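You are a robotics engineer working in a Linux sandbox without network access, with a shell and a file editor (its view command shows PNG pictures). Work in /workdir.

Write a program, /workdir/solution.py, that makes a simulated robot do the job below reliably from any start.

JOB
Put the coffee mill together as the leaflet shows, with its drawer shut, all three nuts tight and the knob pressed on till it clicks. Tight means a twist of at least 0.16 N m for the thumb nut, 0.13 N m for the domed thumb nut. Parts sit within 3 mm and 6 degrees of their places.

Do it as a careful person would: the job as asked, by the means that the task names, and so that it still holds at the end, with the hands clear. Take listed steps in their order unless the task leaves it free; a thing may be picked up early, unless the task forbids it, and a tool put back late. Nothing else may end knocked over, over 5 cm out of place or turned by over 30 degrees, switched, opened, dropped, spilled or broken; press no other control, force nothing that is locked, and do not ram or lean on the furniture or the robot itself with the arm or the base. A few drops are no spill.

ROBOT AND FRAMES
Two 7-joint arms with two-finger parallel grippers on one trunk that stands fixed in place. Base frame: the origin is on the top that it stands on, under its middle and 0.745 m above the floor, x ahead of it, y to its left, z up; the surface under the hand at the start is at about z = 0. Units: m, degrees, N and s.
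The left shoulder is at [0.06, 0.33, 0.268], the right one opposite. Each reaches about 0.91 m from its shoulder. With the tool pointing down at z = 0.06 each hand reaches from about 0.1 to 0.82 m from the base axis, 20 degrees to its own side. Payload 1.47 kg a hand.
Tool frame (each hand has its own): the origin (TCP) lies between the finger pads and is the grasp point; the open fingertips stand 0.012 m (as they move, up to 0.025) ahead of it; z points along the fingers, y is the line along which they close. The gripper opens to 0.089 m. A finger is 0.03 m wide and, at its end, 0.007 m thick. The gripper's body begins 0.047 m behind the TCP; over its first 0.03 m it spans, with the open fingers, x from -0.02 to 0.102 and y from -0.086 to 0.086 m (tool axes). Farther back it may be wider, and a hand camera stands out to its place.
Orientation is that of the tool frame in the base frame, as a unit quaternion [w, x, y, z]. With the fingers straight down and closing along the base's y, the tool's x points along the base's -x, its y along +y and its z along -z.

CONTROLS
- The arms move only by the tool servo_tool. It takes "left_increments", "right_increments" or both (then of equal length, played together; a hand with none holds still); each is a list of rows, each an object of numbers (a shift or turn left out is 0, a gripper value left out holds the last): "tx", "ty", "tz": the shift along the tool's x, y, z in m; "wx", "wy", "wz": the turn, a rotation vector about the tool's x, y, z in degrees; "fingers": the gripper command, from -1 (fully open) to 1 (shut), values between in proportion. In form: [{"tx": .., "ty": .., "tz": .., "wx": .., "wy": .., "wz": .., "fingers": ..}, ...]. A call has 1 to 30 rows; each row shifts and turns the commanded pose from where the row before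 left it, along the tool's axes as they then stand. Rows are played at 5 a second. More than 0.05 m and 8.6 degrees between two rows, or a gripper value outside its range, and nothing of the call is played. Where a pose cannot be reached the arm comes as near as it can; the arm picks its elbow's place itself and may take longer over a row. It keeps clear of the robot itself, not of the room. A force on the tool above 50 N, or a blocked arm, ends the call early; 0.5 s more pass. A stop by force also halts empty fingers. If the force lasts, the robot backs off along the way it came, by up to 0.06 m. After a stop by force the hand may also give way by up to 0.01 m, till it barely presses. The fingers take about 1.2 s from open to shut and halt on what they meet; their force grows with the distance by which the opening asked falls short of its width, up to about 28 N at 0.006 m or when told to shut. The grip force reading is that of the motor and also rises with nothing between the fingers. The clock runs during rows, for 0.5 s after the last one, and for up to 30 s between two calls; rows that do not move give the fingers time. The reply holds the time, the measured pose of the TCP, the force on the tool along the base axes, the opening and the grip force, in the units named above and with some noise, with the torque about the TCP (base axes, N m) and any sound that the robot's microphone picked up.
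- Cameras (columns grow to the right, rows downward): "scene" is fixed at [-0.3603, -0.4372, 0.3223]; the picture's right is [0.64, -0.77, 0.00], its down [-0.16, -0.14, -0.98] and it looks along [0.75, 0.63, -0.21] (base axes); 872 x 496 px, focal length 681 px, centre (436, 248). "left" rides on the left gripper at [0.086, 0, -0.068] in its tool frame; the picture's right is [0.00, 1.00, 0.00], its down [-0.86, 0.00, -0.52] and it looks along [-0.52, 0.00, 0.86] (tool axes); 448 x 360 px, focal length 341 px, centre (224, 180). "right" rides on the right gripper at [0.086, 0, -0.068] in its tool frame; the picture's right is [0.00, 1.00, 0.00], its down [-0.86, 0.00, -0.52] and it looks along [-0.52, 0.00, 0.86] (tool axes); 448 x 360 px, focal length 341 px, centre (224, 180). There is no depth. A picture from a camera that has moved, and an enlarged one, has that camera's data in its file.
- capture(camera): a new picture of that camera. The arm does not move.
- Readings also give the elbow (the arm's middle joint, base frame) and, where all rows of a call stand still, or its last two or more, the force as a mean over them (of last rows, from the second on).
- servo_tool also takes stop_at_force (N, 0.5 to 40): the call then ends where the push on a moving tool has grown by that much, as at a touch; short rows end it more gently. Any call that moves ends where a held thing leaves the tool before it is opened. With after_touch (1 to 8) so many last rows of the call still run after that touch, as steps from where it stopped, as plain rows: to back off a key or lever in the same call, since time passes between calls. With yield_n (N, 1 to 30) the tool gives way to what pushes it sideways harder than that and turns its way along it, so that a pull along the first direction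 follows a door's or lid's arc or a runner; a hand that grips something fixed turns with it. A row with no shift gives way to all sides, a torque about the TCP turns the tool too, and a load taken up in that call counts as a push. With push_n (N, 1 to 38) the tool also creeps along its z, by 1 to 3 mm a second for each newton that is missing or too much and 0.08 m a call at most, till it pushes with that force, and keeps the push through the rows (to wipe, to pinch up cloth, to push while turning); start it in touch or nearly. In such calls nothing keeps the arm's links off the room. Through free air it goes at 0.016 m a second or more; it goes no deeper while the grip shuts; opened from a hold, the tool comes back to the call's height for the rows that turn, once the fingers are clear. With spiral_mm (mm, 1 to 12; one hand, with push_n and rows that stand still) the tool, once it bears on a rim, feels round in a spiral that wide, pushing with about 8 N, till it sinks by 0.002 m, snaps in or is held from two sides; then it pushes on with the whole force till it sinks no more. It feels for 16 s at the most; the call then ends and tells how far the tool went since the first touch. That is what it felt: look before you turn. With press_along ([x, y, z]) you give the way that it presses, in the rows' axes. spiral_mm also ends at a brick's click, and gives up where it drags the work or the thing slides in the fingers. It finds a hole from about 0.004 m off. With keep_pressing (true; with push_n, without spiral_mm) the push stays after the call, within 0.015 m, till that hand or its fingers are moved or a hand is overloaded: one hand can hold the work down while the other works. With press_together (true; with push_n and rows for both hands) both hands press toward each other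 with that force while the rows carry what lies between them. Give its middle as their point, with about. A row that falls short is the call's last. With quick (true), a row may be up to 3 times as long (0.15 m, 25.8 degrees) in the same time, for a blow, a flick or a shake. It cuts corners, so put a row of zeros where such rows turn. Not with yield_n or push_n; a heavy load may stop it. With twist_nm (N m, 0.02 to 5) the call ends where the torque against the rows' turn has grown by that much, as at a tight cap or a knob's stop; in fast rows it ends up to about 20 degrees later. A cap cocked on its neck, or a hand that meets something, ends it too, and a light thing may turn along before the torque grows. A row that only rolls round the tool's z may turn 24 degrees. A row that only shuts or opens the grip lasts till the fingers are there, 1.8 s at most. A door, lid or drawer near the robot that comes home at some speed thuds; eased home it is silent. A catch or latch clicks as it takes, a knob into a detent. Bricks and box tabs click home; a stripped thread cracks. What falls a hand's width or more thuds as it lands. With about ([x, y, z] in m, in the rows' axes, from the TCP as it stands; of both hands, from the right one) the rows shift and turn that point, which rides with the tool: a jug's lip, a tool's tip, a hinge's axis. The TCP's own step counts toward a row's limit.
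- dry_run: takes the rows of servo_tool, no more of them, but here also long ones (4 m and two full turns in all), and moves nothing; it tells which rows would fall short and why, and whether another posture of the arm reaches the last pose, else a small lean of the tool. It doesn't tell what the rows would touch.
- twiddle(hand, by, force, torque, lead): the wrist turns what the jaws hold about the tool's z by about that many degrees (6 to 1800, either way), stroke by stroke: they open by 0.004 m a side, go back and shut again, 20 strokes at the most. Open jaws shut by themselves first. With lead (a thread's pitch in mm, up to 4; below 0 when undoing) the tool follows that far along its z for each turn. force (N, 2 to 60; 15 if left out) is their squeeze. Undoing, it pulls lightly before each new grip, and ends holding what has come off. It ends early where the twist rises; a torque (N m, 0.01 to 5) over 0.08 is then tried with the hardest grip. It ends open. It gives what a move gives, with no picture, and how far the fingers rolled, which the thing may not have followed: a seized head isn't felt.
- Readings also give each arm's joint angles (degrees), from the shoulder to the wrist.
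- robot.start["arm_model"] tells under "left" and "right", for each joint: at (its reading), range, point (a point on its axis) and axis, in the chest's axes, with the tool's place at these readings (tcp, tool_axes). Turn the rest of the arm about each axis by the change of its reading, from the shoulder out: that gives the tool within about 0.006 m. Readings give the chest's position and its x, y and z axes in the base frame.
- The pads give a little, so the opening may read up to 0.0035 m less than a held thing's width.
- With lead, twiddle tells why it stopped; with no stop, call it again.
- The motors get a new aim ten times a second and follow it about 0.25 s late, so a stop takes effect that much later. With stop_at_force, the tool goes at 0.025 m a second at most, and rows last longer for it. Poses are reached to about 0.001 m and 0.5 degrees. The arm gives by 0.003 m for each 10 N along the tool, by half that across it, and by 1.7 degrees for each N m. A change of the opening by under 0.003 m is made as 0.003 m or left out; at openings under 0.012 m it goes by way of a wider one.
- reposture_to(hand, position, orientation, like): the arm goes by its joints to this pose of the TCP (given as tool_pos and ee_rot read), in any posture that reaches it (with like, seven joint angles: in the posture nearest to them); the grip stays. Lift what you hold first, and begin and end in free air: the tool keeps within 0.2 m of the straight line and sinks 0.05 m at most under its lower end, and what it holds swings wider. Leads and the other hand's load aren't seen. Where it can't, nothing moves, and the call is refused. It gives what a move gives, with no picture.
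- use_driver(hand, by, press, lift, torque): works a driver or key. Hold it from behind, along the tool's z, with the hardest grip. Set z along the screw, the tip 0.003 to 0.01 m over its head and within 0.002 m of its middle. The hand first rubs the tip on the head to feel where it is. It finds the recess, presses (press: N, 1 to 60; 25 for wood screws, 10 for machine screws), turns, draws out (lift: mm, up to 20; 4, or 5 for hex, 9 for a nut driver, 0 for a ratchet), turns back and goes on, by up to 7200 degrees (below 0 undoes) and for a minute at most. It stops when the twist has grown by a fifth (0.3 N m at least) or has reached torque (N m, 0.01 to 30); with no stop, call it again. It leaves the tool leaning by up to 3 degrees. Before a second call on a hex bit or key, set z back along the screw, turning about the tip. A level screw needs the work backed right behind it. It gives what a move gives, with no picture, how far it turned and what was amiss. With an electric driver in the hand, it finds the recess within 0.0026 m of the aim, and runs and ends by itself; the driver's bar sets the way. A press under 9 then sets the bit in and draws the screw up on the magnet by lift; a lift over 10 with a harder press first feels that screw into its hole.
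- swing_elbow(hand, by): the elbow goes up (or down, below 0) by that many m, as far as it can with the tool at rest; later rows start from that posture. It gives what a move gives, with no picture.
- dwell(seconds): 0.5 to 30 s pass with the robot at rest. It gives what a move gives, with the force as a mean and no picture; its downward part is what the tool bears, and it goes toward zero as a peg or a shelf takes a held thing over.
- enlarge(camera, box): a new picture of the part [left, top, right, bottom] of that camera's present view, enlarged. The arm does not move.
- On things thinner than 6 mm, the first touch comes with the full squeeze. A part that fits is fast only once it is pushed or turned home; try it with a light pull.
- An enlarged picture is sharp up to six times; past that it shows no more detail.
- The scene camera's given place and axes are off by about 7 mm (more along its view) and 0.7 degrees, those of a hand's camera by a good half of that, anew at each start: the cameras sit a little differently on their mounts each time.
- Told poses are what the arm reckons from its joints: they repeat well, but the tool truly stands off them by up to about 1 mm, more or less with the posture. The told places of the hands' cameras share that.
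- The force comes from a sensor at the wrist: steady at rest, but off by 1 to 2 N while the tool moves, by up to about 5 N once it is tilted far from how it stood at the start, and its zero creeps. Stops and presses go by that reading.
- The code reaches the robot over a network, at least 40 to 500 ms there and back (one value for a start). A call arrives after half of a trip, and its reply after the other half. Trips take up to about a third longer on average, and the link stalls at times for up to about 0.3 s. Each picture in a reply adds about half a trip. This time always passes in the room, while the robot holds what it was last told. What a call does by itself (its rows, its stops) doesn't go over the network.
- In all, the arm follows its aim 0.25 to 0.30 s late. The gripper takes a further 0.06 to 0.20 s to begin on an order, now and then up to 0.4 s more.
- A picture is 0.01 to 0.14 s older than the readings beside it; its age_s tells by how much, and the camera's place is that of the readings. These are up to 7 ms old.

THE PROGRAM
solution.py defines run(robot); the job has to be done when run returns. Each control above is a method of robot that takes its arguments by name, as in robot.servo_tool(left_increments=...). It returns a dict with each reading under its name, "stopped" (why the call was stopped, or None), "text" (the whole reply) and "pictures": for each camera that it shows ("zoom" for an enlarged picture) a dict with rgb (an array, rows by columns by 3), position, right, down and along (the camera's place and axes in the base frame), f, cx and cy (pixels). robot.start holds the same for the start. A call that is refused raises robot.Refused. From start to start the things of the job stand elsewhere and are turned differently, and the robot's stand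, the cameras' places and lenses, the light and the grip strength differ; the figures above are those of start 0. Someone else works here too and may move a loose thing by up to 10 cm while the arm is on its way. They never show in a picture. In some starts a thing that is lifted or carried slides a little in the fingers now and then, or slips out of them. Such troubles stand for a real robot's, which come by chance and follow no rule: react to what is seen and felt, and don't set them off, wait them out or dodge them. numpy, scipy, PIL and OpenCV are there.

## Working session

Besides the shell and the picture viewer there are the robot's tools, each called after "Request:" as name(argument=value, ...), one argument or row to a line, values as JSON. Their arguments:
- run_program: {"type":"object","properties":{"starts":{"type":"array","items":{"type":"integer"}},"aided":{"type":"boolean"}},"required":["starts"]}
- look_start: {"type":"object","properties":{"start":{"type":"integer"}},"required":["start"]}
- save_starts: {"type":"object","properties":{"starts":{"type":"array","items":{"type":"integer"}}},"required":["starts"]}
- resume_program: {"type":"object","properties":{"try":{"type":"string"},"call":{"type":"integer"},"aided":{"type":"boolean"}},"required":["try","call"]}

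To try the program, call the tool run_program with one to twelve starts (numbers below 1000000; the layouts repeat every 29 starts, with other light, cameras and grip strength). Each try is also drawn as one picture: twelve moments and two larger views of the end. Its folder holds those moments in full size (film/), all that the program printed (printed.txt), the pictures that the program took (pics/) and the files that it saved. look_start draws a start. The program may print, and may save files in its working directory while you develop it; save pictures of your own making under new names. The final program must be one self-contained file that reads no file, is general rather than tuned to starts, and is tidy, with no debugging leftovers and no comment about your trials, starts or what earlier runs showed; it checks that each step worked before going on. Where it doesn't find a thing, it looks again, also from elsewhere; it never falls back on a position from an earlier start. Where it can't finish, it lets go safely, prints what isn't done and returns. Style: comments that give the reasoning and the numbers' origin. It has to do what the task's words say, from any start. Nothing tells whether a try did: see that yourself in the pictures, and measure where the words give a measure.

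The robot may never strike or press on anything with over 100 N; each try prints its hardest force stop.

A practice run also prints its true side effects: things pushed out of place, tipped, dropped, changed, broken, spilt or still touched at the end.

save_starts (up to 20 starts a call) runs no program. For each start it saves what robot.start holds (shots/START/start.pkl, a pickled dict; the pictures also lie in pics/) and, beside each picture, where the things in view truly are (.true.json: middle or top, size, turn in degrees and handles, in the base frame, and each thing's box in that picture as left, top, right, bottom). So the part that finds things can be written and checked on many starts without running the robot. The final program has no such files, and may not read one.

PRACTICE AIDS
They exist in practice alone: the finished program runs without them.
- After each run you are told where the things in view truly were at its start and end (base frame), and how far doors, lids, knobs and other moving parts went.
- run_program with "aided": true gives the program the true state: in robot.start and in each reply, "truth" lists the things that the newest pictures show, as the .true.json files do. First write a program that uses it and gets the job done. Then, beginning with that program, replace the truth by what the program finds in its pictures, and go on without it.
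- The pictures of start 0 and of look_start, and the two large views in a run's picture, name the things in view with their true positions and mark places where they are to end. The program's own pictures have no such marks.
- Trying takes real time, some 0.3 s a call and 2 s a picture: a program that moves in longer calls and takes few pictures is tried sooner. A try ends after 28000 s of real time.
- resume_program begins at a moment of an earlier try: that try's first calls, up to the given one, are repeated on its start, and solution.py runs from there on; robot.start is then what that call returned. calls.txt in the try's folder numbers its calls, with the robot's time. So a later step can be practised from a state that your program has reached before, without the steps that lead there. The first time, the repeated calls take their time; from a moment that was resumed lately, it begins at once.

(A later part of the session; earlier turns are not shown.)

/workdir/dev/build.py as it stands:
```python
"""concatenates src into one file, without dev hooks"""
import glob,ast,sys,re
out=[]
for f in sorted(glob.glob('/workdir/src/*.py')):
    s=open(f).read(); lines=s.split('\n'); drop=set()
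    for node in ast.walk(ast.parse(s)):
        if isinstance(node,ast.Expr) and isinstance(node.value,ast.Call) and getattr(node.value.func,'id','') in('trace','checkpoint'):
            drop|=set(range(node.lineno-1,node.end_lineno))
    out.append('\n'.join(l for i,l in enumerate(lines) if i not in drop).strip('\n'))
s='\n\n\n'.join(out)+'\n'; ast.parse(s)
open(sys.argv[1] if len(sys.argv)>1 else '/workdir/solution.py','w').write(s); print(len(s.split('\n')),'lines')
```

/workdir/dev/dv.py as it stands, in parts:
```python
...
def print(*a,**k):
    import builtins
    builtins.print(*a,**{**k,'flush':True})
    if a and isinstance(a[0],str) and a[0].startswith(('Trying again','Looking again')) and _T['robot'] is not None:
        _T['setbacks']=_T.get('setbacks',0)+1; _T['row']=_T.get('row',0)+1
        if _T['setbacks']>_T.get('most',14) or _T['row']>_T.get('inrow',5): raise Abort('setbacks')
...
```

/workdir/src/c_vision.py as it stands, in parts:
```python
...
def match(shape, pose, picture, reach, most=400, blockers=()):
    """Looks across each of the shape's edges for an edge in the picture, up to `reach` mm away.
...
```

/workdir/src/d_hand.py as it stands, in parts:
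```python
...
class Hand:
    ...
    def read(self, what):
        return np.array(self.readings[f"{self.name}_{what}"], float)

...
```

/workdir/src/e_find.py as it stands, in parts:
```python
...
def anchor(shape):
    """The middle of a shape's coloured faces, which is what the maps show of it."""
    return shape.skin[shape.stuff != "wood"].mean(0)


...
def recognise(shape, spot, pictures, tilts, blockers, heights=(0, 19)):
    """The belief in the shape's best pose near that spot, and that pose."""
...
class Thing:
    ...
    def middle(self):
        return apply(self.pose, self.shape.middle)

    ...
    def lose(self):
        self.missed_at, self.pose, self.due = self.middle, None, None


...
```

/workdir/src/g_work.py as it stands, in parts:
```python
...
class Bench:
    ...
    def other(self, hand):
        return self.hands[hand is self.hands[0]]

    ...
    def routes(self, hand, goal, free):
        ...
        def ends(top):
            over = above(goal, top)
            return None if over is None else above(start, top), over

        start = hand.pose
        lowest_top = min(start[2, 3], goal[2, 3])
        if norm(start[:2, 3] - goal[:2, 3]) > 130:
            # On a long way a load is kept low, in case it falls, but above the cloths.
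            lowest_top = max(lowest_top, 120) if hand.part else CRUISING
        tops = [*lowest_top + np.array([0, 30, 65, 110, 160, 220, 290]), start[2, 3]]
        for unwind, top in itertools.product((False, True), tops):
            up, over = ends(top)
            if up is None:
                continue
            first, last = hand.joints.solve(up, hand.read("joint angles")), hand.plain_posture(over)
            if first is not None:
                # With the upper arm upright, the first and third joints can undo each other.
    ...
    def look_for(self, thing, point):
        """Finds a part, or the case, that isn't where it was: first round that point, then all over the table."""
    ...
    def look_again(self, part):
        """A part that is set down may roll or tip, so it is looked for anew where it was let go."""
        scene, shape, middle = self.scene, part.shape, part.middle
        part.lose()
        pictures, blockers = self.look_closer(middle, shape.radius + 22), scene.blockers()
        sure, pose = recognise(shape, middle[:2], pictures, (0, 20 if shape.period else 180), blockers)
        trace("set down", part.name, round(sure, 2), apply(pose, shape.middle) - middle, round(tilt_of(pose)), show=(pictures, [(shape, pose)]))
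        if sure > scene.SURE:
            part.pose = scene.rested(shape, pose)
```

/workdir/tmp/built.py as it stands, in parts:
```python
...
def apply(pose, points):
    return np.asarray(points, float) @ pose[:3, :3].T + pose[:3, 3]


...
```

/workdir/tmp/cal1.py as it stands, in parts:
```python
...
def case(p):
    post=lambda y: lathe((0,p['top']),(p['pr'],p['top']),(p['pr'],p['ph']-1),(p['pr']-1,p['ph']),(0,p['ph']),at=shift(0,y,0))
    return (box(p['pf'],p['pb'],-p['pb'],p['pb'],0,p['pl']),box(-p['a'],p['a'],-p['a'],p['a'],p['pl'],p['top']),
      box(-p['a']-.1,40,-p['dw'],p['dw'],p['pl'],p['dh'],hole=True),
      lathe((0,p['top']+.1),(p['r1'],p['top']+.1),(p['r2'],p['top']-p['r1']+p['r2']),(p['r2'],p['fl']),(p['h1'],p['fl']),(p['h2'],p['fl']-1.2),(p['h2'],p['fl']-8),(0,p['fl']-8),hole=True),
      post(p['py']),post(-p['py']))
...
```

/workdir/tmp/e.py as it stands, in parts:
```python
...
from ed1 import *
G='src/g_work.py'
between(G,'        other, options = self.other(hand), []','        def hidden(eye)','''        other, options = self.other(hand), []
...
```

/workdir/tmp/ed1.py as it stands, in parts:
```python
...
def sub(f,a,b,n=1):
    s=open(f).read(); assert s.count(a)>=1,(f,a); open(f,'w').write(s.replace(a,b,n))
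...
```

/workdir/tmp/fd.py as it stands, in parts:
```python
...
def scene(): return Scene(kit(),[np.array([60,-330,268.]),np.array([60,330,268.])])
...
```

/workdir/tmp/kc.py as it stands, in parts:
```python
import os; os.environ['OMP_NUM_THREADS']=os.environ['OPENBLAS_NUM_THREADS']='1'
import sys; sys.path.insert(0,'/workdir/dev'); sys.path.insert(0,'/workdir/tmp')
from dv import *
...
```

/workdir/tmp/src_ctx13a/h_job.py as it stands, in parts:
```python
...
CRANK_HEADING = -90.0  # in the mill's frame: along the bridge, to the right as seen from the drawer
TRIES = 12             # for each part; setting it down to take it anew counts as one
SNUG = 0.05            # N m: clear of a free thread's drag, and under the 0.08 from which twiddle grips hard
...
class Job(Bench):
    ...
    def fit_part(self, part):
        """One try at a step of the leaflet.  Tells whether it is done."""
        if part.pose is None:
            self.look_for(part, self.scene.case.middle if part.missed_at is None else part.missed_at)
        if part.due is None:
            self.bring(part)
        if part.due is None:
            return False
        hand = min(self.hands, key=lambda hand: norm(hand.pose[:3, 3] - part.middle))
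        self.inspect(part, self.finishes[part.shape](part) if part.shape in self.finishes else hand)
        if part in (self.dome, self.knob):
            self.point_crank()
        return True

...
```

```bash
cd /workdir; cat tmp/lg.py | head -20; python3 tmp/lg.py 035_start99 left 1046 1104 | cut -c1-170; grep -ho 'heard:[^|]*' runs/03[1-5]*/log.txt | sort | uniq -c
```

```text
import sys,re
run,hand,a,b=sys.argv[1],sys.argv[2],int(sys.argv[3]),int(sys.argv[4])
for l in open(f'/workdir/runs/{run}/log.txt'):
    m=re.match(r'#(\d+) (\w+) (\{.*?\}) (.*?)( \||$)',l)
    if m and a<=int(m.group(1))<=b:
        g=lambda k:(re.search(hand+'_'+k+r': (\[.*?\]|[-0-9.]+)',l) or [0,''])[1]
        pos=g('tool_pos'); pos=[round(1000*x,1) for x in eval(pos)] if pos else ''
        t=re.search(r'\| t: ([0-9.]+)',l)
        print(m.group(1),t and t.group(1),m.group(2)[:6],m.group(3).replace('_increments','').replace("'",'')[:60],'|',m.group(4)[8:40],'|',pos,g('mean force') or g('wrist_force'),g('wrist_torque'),g('gripper_width'),(re.search(r'heard:[^|]*',l) or [''])[0])
1046 1585.4 servo_ {right: 6 rows} | None | [320.0, 450.2, 329.8] [-0.09, 0.34, 0.47] [-0.06, 0.02, 0.02] 0.0284 
1047 None dry_ru {right: 1 rows} | None |     
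1048 1586.7 servo_ {right: 3 rows} | None | [320.0, 450.1, 329.8] [-0.07, 0.32, 0.49] [-0.04, 0.01, 0.02] 0.0284 
1049 None dry_ru {left: 1 rows} | None |     
1050 None dry_ru {left: 1 rows} | None |     
1051 None dry_ru {left: 1 rows} | None |     
1052 None dry_ru {left: 1 rows} | None |     
1053 None dry_ru {left: 1 rows} | None |     
1054 None dry_ru {left: 1 rows} | None |     
1055 None dry_ru {left: 1 rows} | None |     
1056 None dry_ru {left: 1 rows} | None |     
1057 None dry_ru {left: 1 rows} | None |     
1058 None dry_ru {left: 1 rows} | None |     
1059 None dry_ru {left: 1 rows} | None |     
1060 None dry_ru {left: 1 rows} | None |     
1061 None dry_ru {left: 1 rows} | None |     
1062 None dry_ru {left: 1 rows} | None |     
1063 None dry_ru {left: 1 rows} | None |     
1064 1596.1 repost {hand: left, position: [0.27468937218309347, 0.2788562676854 | None | [274.7, 279.0, 314.3] [0.2, 0.4, 0.8] [-0.03, 0.08, -0.01] 0.0284 
1065 None enlarg {camera: left, box: [103, 78, 353, 279]} | None |     
1066 None enlarg {camera: left, box: [105, 16, 287, 162]} | None |     
1067 None enlarg {camera: left, box: [48, 0, 348, 242]} | None |     
1068 None dry_ru {left: 1 rows} | None |     
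1069 None dry_ru {left: 1 rows} | None |     
1070 None dry_ru {left: 1 rows} | None |     
1071 None dry_ru {left: 1 rows} | None |     
1072 None dry_ru {left: 1 rows} | None |     
1073 1599.7 servo_ {left: 8 rows} | None | [274.0, 278.5, 534.3] [-0.27, 0.32, 0.96] [-0.03, 0.07, 0.0] 0.0284 
1074 1605.0 repost {hand: left, position: [0.2273397805573995, 0.17645079493028 | None | [227.8, 176.1, 533.9] [0.0, 0.5, 0.6] [-0.1, 0.07, -0.01] 0.0284 
1075 None dry_ru {left: 1 rows} | None |     
1076 1607.3 servo_ {left: 8 rows} | None | [227.6, 176.6, 314.1] [0.08, 0.04, 0.37] [-0.08, 0.06, -0.01] 0.0284 
1077 None enlarg {camera: left, box: [102, 77, 352, 279]} | None |     
1078 None enlarg {camera: left, box: [136, 0, 327, 154]} | None |     
1079 None enlarg {camera: left, box: [73, 0, 388, 253]} | None |     
1080 None dry_ru {left: 1 rows} | None |     
1081 None dry_ru {left: 1 rows} | None |     
1082 None dry_ru {left: 1 rows} | None |     
1083 None dry_ru {right: 1 rows} | None |     
1084 1609.7 servo_ {right: 3 rows} | None | [227.6, 176.6, 314.3] [0.04, 0.29, 0.68] [-0.06, 0.08, 0.01] 0.0284 
1085 None dry_ru {left: 1 rows} | None |     
1086 1611.3 servo_ {left: 3 rows} | None | [227.4, 177.7, 314.1] [-0.03, 0.23, 0.63] [-0.06, 0.04, 0.01] 0.0284 
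1087 None enlarg {camera: left, box: [101, 77, 352, 279]} | None |     
1088 None enlarg {camera: left, box: [135, 0, 327, 154]} | None |     
1089 None enlarg {camera: left, box: [72, 0, 387, 253]} | None |     
1090 None dry_ru {left: 1 rows} | None |     
1091 None dry_ru {left: 1 rows} | None |     
1092 None dry_ru {left: 1 rows} | None |     
1093 None dry_ru {left: 1 rows} | None |     
1094 None dry_ru {left: 1 rows} | None |     
1095 1614.8 servo_ {left: 7 rows} | None | [228.0, 178.6, 507.1] [-0.09, 0.5, 0.91] [-0.06, 0.05, 0.01] 0.0284 
1096 1619.6 repost {hand: left, position: [0.2611785433522452, 0.30157545248987 | None | [261.3, 302.1, 506.9] [0.0, 0.1, 0.6] [0.03, 0.06, 0.01] 0.0284 
1097 None dry_ru {left: 1 rows} | None |     
1098 1621.9 servo_ {left: 8 rows} | None | [261.6, 301.8, 287.7] [0.12, 0.38, 0.35] [0.04, 0.08, 0.01] 0.0284 
1099 None enlarg {camera: left, box: [102, 78, 352, 279]} | None |     
1100 None enlarg {camera: left, box: [95, 0, 290, 156]} | None |     
1101 None enlarg {camera: left, box: [30, 0, 358, 264]} | None |     
1102 1627.2 repost {hand: left, position: [0.31972452215269026, 0.4498727100584 | None | [320.4, 450.0, 330.0] [0.1, 0.4, 0.4] [-0.06, 0.05, 0.03] 0.0284 
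1103 None enlarg {camera: right, box: [42, 59, 416, 360]} | None |     
1104 None dry_ru {right: 1 rows} | None |     
     13 heard: snap
      5 heard: thud 
```

```bash
cd /workdir; cat > tmp/e1.py <<'EOF'
import sys; sys.path.insert(0,'/workdir/tmp')
from ed1 import *
f='src/g_work.py'
sub(f,"lowest_top = max(lowest_top, 120) if hand.part else CRUISING","lowest_top = max(lowest_top, 120 if hand.part else CRUISING)")
sub(f,'''        scene, shape, middle = self.scene, part.shape, part.middle
        part.lose()''','''        scene, shape, middle = self.scene, part.shape, part.middle
        spot = apply(part.pose, anchor(shape))[:2]
        part.lose()''')
sub(f,"sure, pose = recognise(shape, middle[:2], pictures, (0, 20 if","sure, pose = recognise(shape, spot, pictures, (0, 20 if")
f='src/h_job.py'
sub(f,'''        if part.pose is None:
            self.look_for(part, self.scene.case.middle if part.missed_at is None else part.missed_at)
''','''        for other in self.scene.parts:
            # Whatever has gone astray may lie in the way.
            if other.pose is None and other.missed_at is not None and other is not part:
                point, other.missed_at = other.missed_at, None
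                self.look_for(other, point)
        if part.pose is None:
            self.look_for(part, self.scene.case.middle if part.missed_at is None else part.missed_at)
''')
sub(f,"TRIES = 12 ","TRIES = 20 ")
EOF
python3 tmp/e1.py; cat > tmp/slips.py <<'EOF'
import re,glob
for d in sorted(glob.glob('/workdir/runs/0[23]*_start*')):
    try: P=open(d+'/printed.txt').read().split('\n'); L=open(d+'/log.txt').read().split('\n')
    except: continue
    log={int(m.group(1)):l for l in L if (m:=re.match(r'#(\d+) ',l))}
    ng=0
    for i,l in enumerate(P):
        if ' gripped ' in l: g=int(l.split()[0][1:]); ng+=1
        if ' plan ' in l: hand='left' if ' left ' in l else 'right'
        if 'slipped out' in l:
            val=lambda n,k:(m.group(1) if (m:=re.search(k+r': (\[.*?\]|[-0-9.]+)',log.get(n,''))) else None)
            t0=float(val(g,r'\| t')); w0=float(val(g,hand+'_gripper_width')); z0=eval(val(g,hand+'_tool_pos'))
            for n in range(g,g+80):
                w=val(n,hand+'_gripper_width')
                if w and float(w)<.5*w0:
                    z=eval(val(n,hand+'_tool_pos')); print(d[-12:],l[21:].split(' slipped')[0],'after',round(float(val(n,r'\| t'))-t0,1),'s  dz',round(1000*(z[2]-z0[2])),'dxy',round(1000*((z[0]-z0[0])**2+(z[1]-z0[1])**2)**.5),[ (log[k].split()[1][:5],(re.search(r'stopped=([^|]*)',log[k]) or [0,''])[1][:25]) for k in (n-1,n)],'thud' if any('thud' in log.get(k,'') for k in range(n-2,n+3)) else ''); break
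    if ng: print(d[-12:],'picks',ng)
EOF
python3 tmp/slips.py | grep -v picks; python3 tmp/slips.py | grep picks | awk '{s+=$3} END {print s}'
```

```text
s/025_start0 drawer after 5.1 s  dz 294 dxy 2 [('servo', 'None '), ('servo', 'stopped in row 12 (left h')] thud
s/025_start1 hopper after 6.4 s  dz 216 dxy 97 [('servo', 'None '), ('repos', 'stopped (left hand): the ')] thud
s/025_start7 hopper after 5.0 s  dz 212 dxy 2 [('servo', 'None '), ('servo', 'stopped in row 10 (left h')] thud
s/025_start7 hopper after 5.0 s  dz 212 dxy 1 [('servo', 'None '), ('servo', 'stopped in row 10 (left h')] thud
s/026_start3 burr ring after 3.5 s  dz 88 dxy 1 [('servo', 'None '), ('servo', 'stopped in row 4 (right h')] 
s/026_start4 crank after 3.2 s  dz 79 dxy 1 [('servo', 'None '), ('servo', 'stopped in row 4 (left ha')] 
s/026_start7 burr ring after 4.1 s  dz 126 dxy 1 [('servo', 'None '), ('servo', 'stopped in row 5 (right h')] 
s/026_start7 hopper after 3.8 s  dz 122 dxy 0 [('servo', 'None '), ('servo', 'stopped in row 5 (left ha')] 
/030_start29 spindle after 8.8 s  dz 84 dxy 417 [('servo', 'None '), ('repos', 'stopped (left hand): the ')] thud
/030_start38 hopper after 3.8 s  dz 109 dxy 1 [('servo', 'None '), ('servo', 'stopped in row 4 (left ha')] 
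/031_start36 half lid after 1.9 s  dz 20 dxy 0 [('enlar', 'None '), ('servo', 'stopped in row 5 (right h')] 
/031_start45 burr ring after 6.0 s  dz 146 dxy 68 [('servo', 'None '), ('repos', 'stopped (left hand): the ')] thud
/031_start45 half lid after 5.3 s  dz 94 dxy 42 [('servo', 'None '), ('repos', 'stopped (right hand): the')] thud
/031_start49 thumb nut after 4.0 s  dz 120 dxy 0 [('servo', 'None '), ('servo', 'stopped in row 7 (left ha')] 
/031_start49 knob after 4.1 s  dz 138 dxy 0 [('servo', 'None '), ('servo', 'stopped in row 7 (right h')] 
/035_start64 drawer after 4.9 s  dz 76 dxy 31 [('servo', 'None '), ('repos', 'stopped (left hand): the ')] 
/035_start64 burr ring after 3.7 s  dz 32 dxy 83 [('servo', 'None '), ('repos', 'stopped (left hand): the ')] 
/035_start64 hopper after 5.8 s  dz 140 dxy 196 [('servo', 'None '), ('repos', 'stopped (left hand): the ')] 
/035_start64 half lid after 4.3 s  dz 185 dxy 0 [('dry_r', 'None '), ('servo', 'stopped in row 9 (right h')] thud
/035_start64 crank after 5.3 s  dz 146 dxy 74 [('servo', 'None '), ('repos', 'stopped (left hand): the ')] thud
/035_start99 burr ring after 5.1 s  dz 113 dxy 37 [('servo', 'None '), ('repos', 'stopped (left hand): the ')] thud
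344
```

```bash
cd /workdir; sed -n 1,238p src/a_geom.py; python3 dev/lint.py x | cut -c1-220
```

```text
import bisect
import collections
import contextlib
import functools
import heapq
import itertools

import cv2
import numpy as np
from scipy import ndimage
from scipy.spatial import ConvexHull, KDTree
from scipy.spatial.transform import Rotation

# ---------------------------------------------------------------------------------------------
# Poses are 4 x 4 matrices.  Lengths are in mm and angles in degrees, except in calls to the robot.
# ---------------------------------------------------------------------------------------------
X, Y, Z = np.eye(3)
norm = np.linalg.norm


def unit(v):
    return v / np.maximum(norm(v, axis=-1, keepdims=True), 1e-9)


def shift(x=0.0, y=0.0, z=0.0):
    pose = np.eye(4)
    pose[:3, 3] = (x, y, z) if np.isscalar(x) else x
    return pose


def turn(axis, degrees=1.0):
    pose = np.eye(4)
    pose[:3, :3] = Rotation.from_rotvec(np.asarray(axis, float) * degrees, degrees=True).as_matrix()
    return pose


def inv(pose):
    return np.linalg.inv(pose)


def apply(pose, points):
    return np.asarray(points, float) @ pose[:3, :3].T + pose[:3, 3]


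def rotvec(pose):
    return Rotation.from_matrix(pose[:3, :3]).as_rotvec(degrees=True)


def angle(a, b):
    return float(np.degrees(np.arccos(np.clip(unit(a) @ unit(b), -1, 1))))


def heading(v):
    return float(np.degrees(np.arctan2(v[1], v[0])))


def wrap(degrees, period=360.0):
    return (degrees + period / 2) % period - period / 2


def spun(pose, about, by):
    """The pose turned by the rotation vector `by` (base axes) round the point `about`."""
    return shift(about) @ turn(by) @ shift(-np.asarray(about)) @ pose


def swing(a, b):
    """The rotation vector of the shortest turn from direction a to direction b."""
    axis = np.cross(a, b)
    return (unit(axis) if norm(axis) > 1e-6 else unit(np.cross(a, [0.6, 0.8, 0.1]))) * angle(a, b)


def lattice(step, *spans):
    """Shifts on a grid; each span is (from, to) along x, y and z."""
    return np.stack(np.meshgrid(*(np.arange(a, b + 0.01, step) for a, b in spans)), -1).reshape(-1, 3)


# ---------------------------------------------------------------------------------------------
# Shapes: turned and extruded pieces.  A shape knows its edges (for finding it in pictures) and
# the distance from any point to it (for what hides what, and for keeping clear).
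# ---------------------------------------------------------------------------------------------
def polygon_distance(corners, u, v):
    """Signed distance from the points (u, v) to a polygon, below 0 inside."""
    square, inside = np.full(u.shape, np.inf), np.zeros(u.shape, bool)
    for a, b in zip(corners, np.roll(corners, -1, 0)):
        (du, dv), pu, pv = b - a, u - a[0], v - a[1]
        t = np.clip((pu * du + pv * dv) / (du * du + dv * dv), 0, 1)
        square = np.minimum(square, (pu - t * du) ** 2 + (pv - t * dv) ** 2)
        if dv:
            inside ^= ((a[1] > v) != (b[1] > v)) & (pu < pv * du / dv)
    return np.where(inside, -1, 1) * np.sqrt(square)


class Piece:
    """A polygon that is turned round z (given as r, z) or drawn out along z (given as x, y)."""

    def __init__(self, corners, heights=None, at=np.eye(4), hole=False, stuff=""):
        corners = np.array(corners, float)
        u, v = corners.T
        self.corners = corners if u @ np.roll(v, -1) > v @ np.roll(u, -1) else corners[::-1]
        self.heights, self.at, self.hole, self.stuff = heights, at, hole, stuff

    def distance(self, points):
        x, y, z = apply(inv(self.at), points).T
        if self.heights is None:
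            # The side that lies on the axis is no surface, so it is moved out of the way.
            corners = self.corners - np.outer(self.corners[:, 0] == 0, [50, 0])
            return polygon_distance(corners, np.hypot(x, y), z)
        across = polygon_distance(self.corners, x, y)
        along = np.maximum(self.heights[0] - z, z - self.heights[1])
        outside = np.hypot(np.maximum(across, 0), np.maximum(along, 0))
        return outside + np.minimum(np.maximum(across, along), 0)

    def lines(self):
        """The mesh's lines, each as: start, end and the normals of the two faces that meet there."""
        a, b = self.corners, np.roll(self.corners, -1, 0)
        out = unit((b - a)[:, ::-1] * [1, -1])
        lines = []
        for p, q, n, before in zip(a, b, out, np.roll(out, 1, 0)):
            if self.heights is not None:
                low, high = self.heights
                side = [*n, 0]
                lines += [([*p, low], [*q, low], side, -Z), ([*p, high], [*q, high], side, Z),
                          ([*p, low], [*p, high], side, [*before, 0])]
                continue
            step = np.pi / 24
            for t in np.arange(48) * step:
                def at(rz, dt):
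                    return [rz[0] * np.cos(t + dt * step), rz[0] * np.sin(t + dt * step), rz[1]]
                if p[0] > 0:
                    lines.append((at(p, 0), at(p, 1), at(n, 0.5), at(before, 0.5)))
                if abs(n[0]) > 0.05 and p[0] + q[0] > 0:
                    lines.append((at(p, 0), at(q, 0), at(n, 0.5), at(n, -0.5)))
        lines = np.array(lines, float) @ self.at[:3, :3].T
        lines[:, :2] += self.at[:3, 3]
        lines[:, 2:] *= -1 if self.hole else 1
        return lines


def lathe(*profile, **more):
    return Piece(profile, **more)


def rod(radius, low, high, **more):
    return lathe((0, low), (radius, low), (radius, high), (0, high), **more)


def box(x0, x1, y0, y1, z0, z1, **more):
    return Piece([(x0, y0), (x1, y0), (x1, y1), (x0, y1)], (z0, z1), **more)


class Shape:
    MARGIN = 8.0

    def __init__(self, *pieces, cell=0.5, period=360):
        """`period` is the turn round z after which it looks the same again, or 0 for a round shape."""
        self.pieces, self.cell, self.period = pieces, cell, period
        lines = np.concatenate([piece.lines() for piece in pieces])
        length = norm(lines[:, 1] - lines[:, 0], axis=1)
        count = np.ceil(length / (2.5 * cell)).astype(int)
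        share = np.concatenate([(np.arange(n) + 0.5) / n for n in count])[:, None]
        start, end, first, second = np.repeat(lines, count, 0).transpose(1, 0, 2)
        points = start + share * (end - start)
        outward = unit(first + second)
        # Lines that are buried in another piece, or where two pieces lie flush, are no edges.
        keep = (self.exact(points + 0.3 * outward) > 0.05) & (np.abs(self.exact(points)) < 0.25)
        keep &= np.minimum(self.exact(points + 0.3 * first), self.exact(points + 0.3 * second)) > -0.25
        self.points, self.along, self.outward = points[keep], unit(end - start)[keep], outward[keep]
        self.first, self.second = first[keep], second[keep]
        self.length = np.repeat(length / count, count)[keep]
        self.crease = (self.first * self.second).sum(1) < 0.8
        self.low, self.high = self.points.min(0), self.points.max(0)
        self.middle, self.radius = (self.low + self.high) / 2, norm(self.high - self.low) / 2
        self.field = None
        self.skin, self.facing, self.stuff = self.surface(max(2.5, 3 * cell))

    def surface(self, spacing):
        """Evenly spread points on the faces, with their normals and what they are made of."""
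        axes = [np.linspace(a, b, int((b - a) / spacing) + 2) for a, b in zip(self.low - 0.1, self.high + 0.1)]
        points = np.stack(np.meshgrid(*axes), -1).reshape(-1, 3)
        points = points[np.abs(self.exact(points)) < 0.55 * spacing]
        points = np.random.default_rng(0).permutation(points)  # so that any part of the list is a fair sample
        for _ in range(2):
            d = self.exact(points)
            normals = unit(np.stack([self.exact(points + 0.05 * e) - d for e in (X, Y, Z)], 1))
            points = points - d[:, None] * normals
        solid = [piece for piece in self.pieces if not piece.hole]
        nearest = np.argmin([piece.distance(points) for piece in solid], axis=0)
        return points, normals, np.array([piece.stuff for piece in solid])[nearest]

    def exact(self, points):
        distance = np.full(len(points), np.inf)
        for piece in self.pieces:
            d = piece.distance(points)
            distance = np.maximum(distance, -d) if piece.hole else np.minimum(distance, d)
        return distance

    def distance(self, points):
        """As exact(), but read from a table that is made at the first use."""
        origin = self.low - self.MARGIN
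        if self.field is None:
            xs, ys, zs = (np.arange(a, b + self.MARGIN, self.cell) for a, b in zip(origin, self.high))
            plane = np.stack(np.meshgrid(0, ys, zs, indexing="ij"), -1).reshape(-1, 3)
            slices = [self.exact(plane + x * X).astype(np.float32) for x in xs]
            self.field = np.reshape(slices, (len(xs), len(ys), len(zs)))
        index = np.rint((points - origin) / self.cell).astype(int)
        held = np.clip(index, 0, np.array(self.field.shape) - 1)
        beyond = np.sqrt(((index - held) ** 2).sum(-1)) * self.cell
        return self.field[held[..., 0], held[..., 1], held[..., 2]] + beyond

    def hides(self, points, eye):
        """Which points (in the shape's frame) are hidden from the eye by this shape."""
        ray = unit(eye - points)
        nearest = ((self.middle - points) * ray).sum(1)
        todo = np.flatnonzero(norm(points + nearest[:, None] * ray - self.middle, axis=1) < self.radius)
        depth = np.maximum(nearest - self.radius, self.cell)
        hidden = np.zeros(len(points), bool)
        while len(todo):
            d = self.distance(points[todo] + depth[todo, None] * ray[todo])
            hidden[todo] = d < -0.3 * self.cell
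            depth[todo] += np.maximum(d, 2 * self.cell)
            todo = todo[~hidden[todo] & (depth[todo] < nearest[todo] + self.radius)]
        return hidden

    def edges(self, eye, most):
        """Evenly spread points (as indices) on the outlines and creases that the eye sees."""
        ray = eye - self.points
        a, b = (ray * self.first).sum(1) > 0, (ray * self.second).sum(1) > 0
        index = np.flatnonzero((a != b) | (self.crease & a))
        seen = norm(np.cross(unit(ray[index]), self.along[index]), axis=1) * self.length[index]
        run = np.cumsum(seen)
        index = np.unique(index[np.searchsorted(run, (np.arange(most) + 0.5) / most * run[-1])])
        return index[~self.hides(self.points[index] + 0.6 * self.cell * self.outward[index], eye)]


class Vast(Shape):
    distance = Shape.exact  # too large for a table of distances


2663 lines
long 322 127
long 885 123
long 899 123
long 1228 126
long 1313 121
long 1317 121
long 1520 125
long 1530 125
long 1568 124
long 1860 134
long 1916 126
long 1927 124
long 2052 124
long 2115 122
long 2152 122
long 2253 135
long 2283 132
long 2297 131
long 2338 133
long 2340 122
long 2355 125
long 2418 136
long 2419 132
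long 2509 125
long 2510 133
long 2541 121
```

```bash
cd /workdir && ls && ls runs | tail -8 && wc -l src/*.py && cat dev/cfg.json && python3 dev/lint.py x
```

```text
dev
pics
runs
shots
solution.py
src
start0
tmp
033_start58
033_start70
033_start89
034_start70
035_start44
035_start64
035_start66
035_start99
   267 src/a_geom.py
   121 src/b_parts.py
   282 src/c_vision.py
   280 src/d_hand.py
   367 src/e_find.py
   209 src/f_grip.py
   575 src/g_work.py
   581 src/h_job.py
  2682 total
{"all":{"limit":6000,"inrow":6,"most":18}}
2663 lines
long 322 127
long 885 123
long 899 123
long 1228 126
long 1313 121
long 1317 121
long 1520 125
long 1530 125
long 1568 124
long 1860 134
long 1916 126
long 1927 124
long 2052 124
long 2115 122
long 2152 122
long 2253 135
long 2283 132
long 2297 131
long 2338 133
long 2340 122
long 2355 125
long 2418 136
long 2419 132
long 2509 125
long 2510 133
long 2541 121
```

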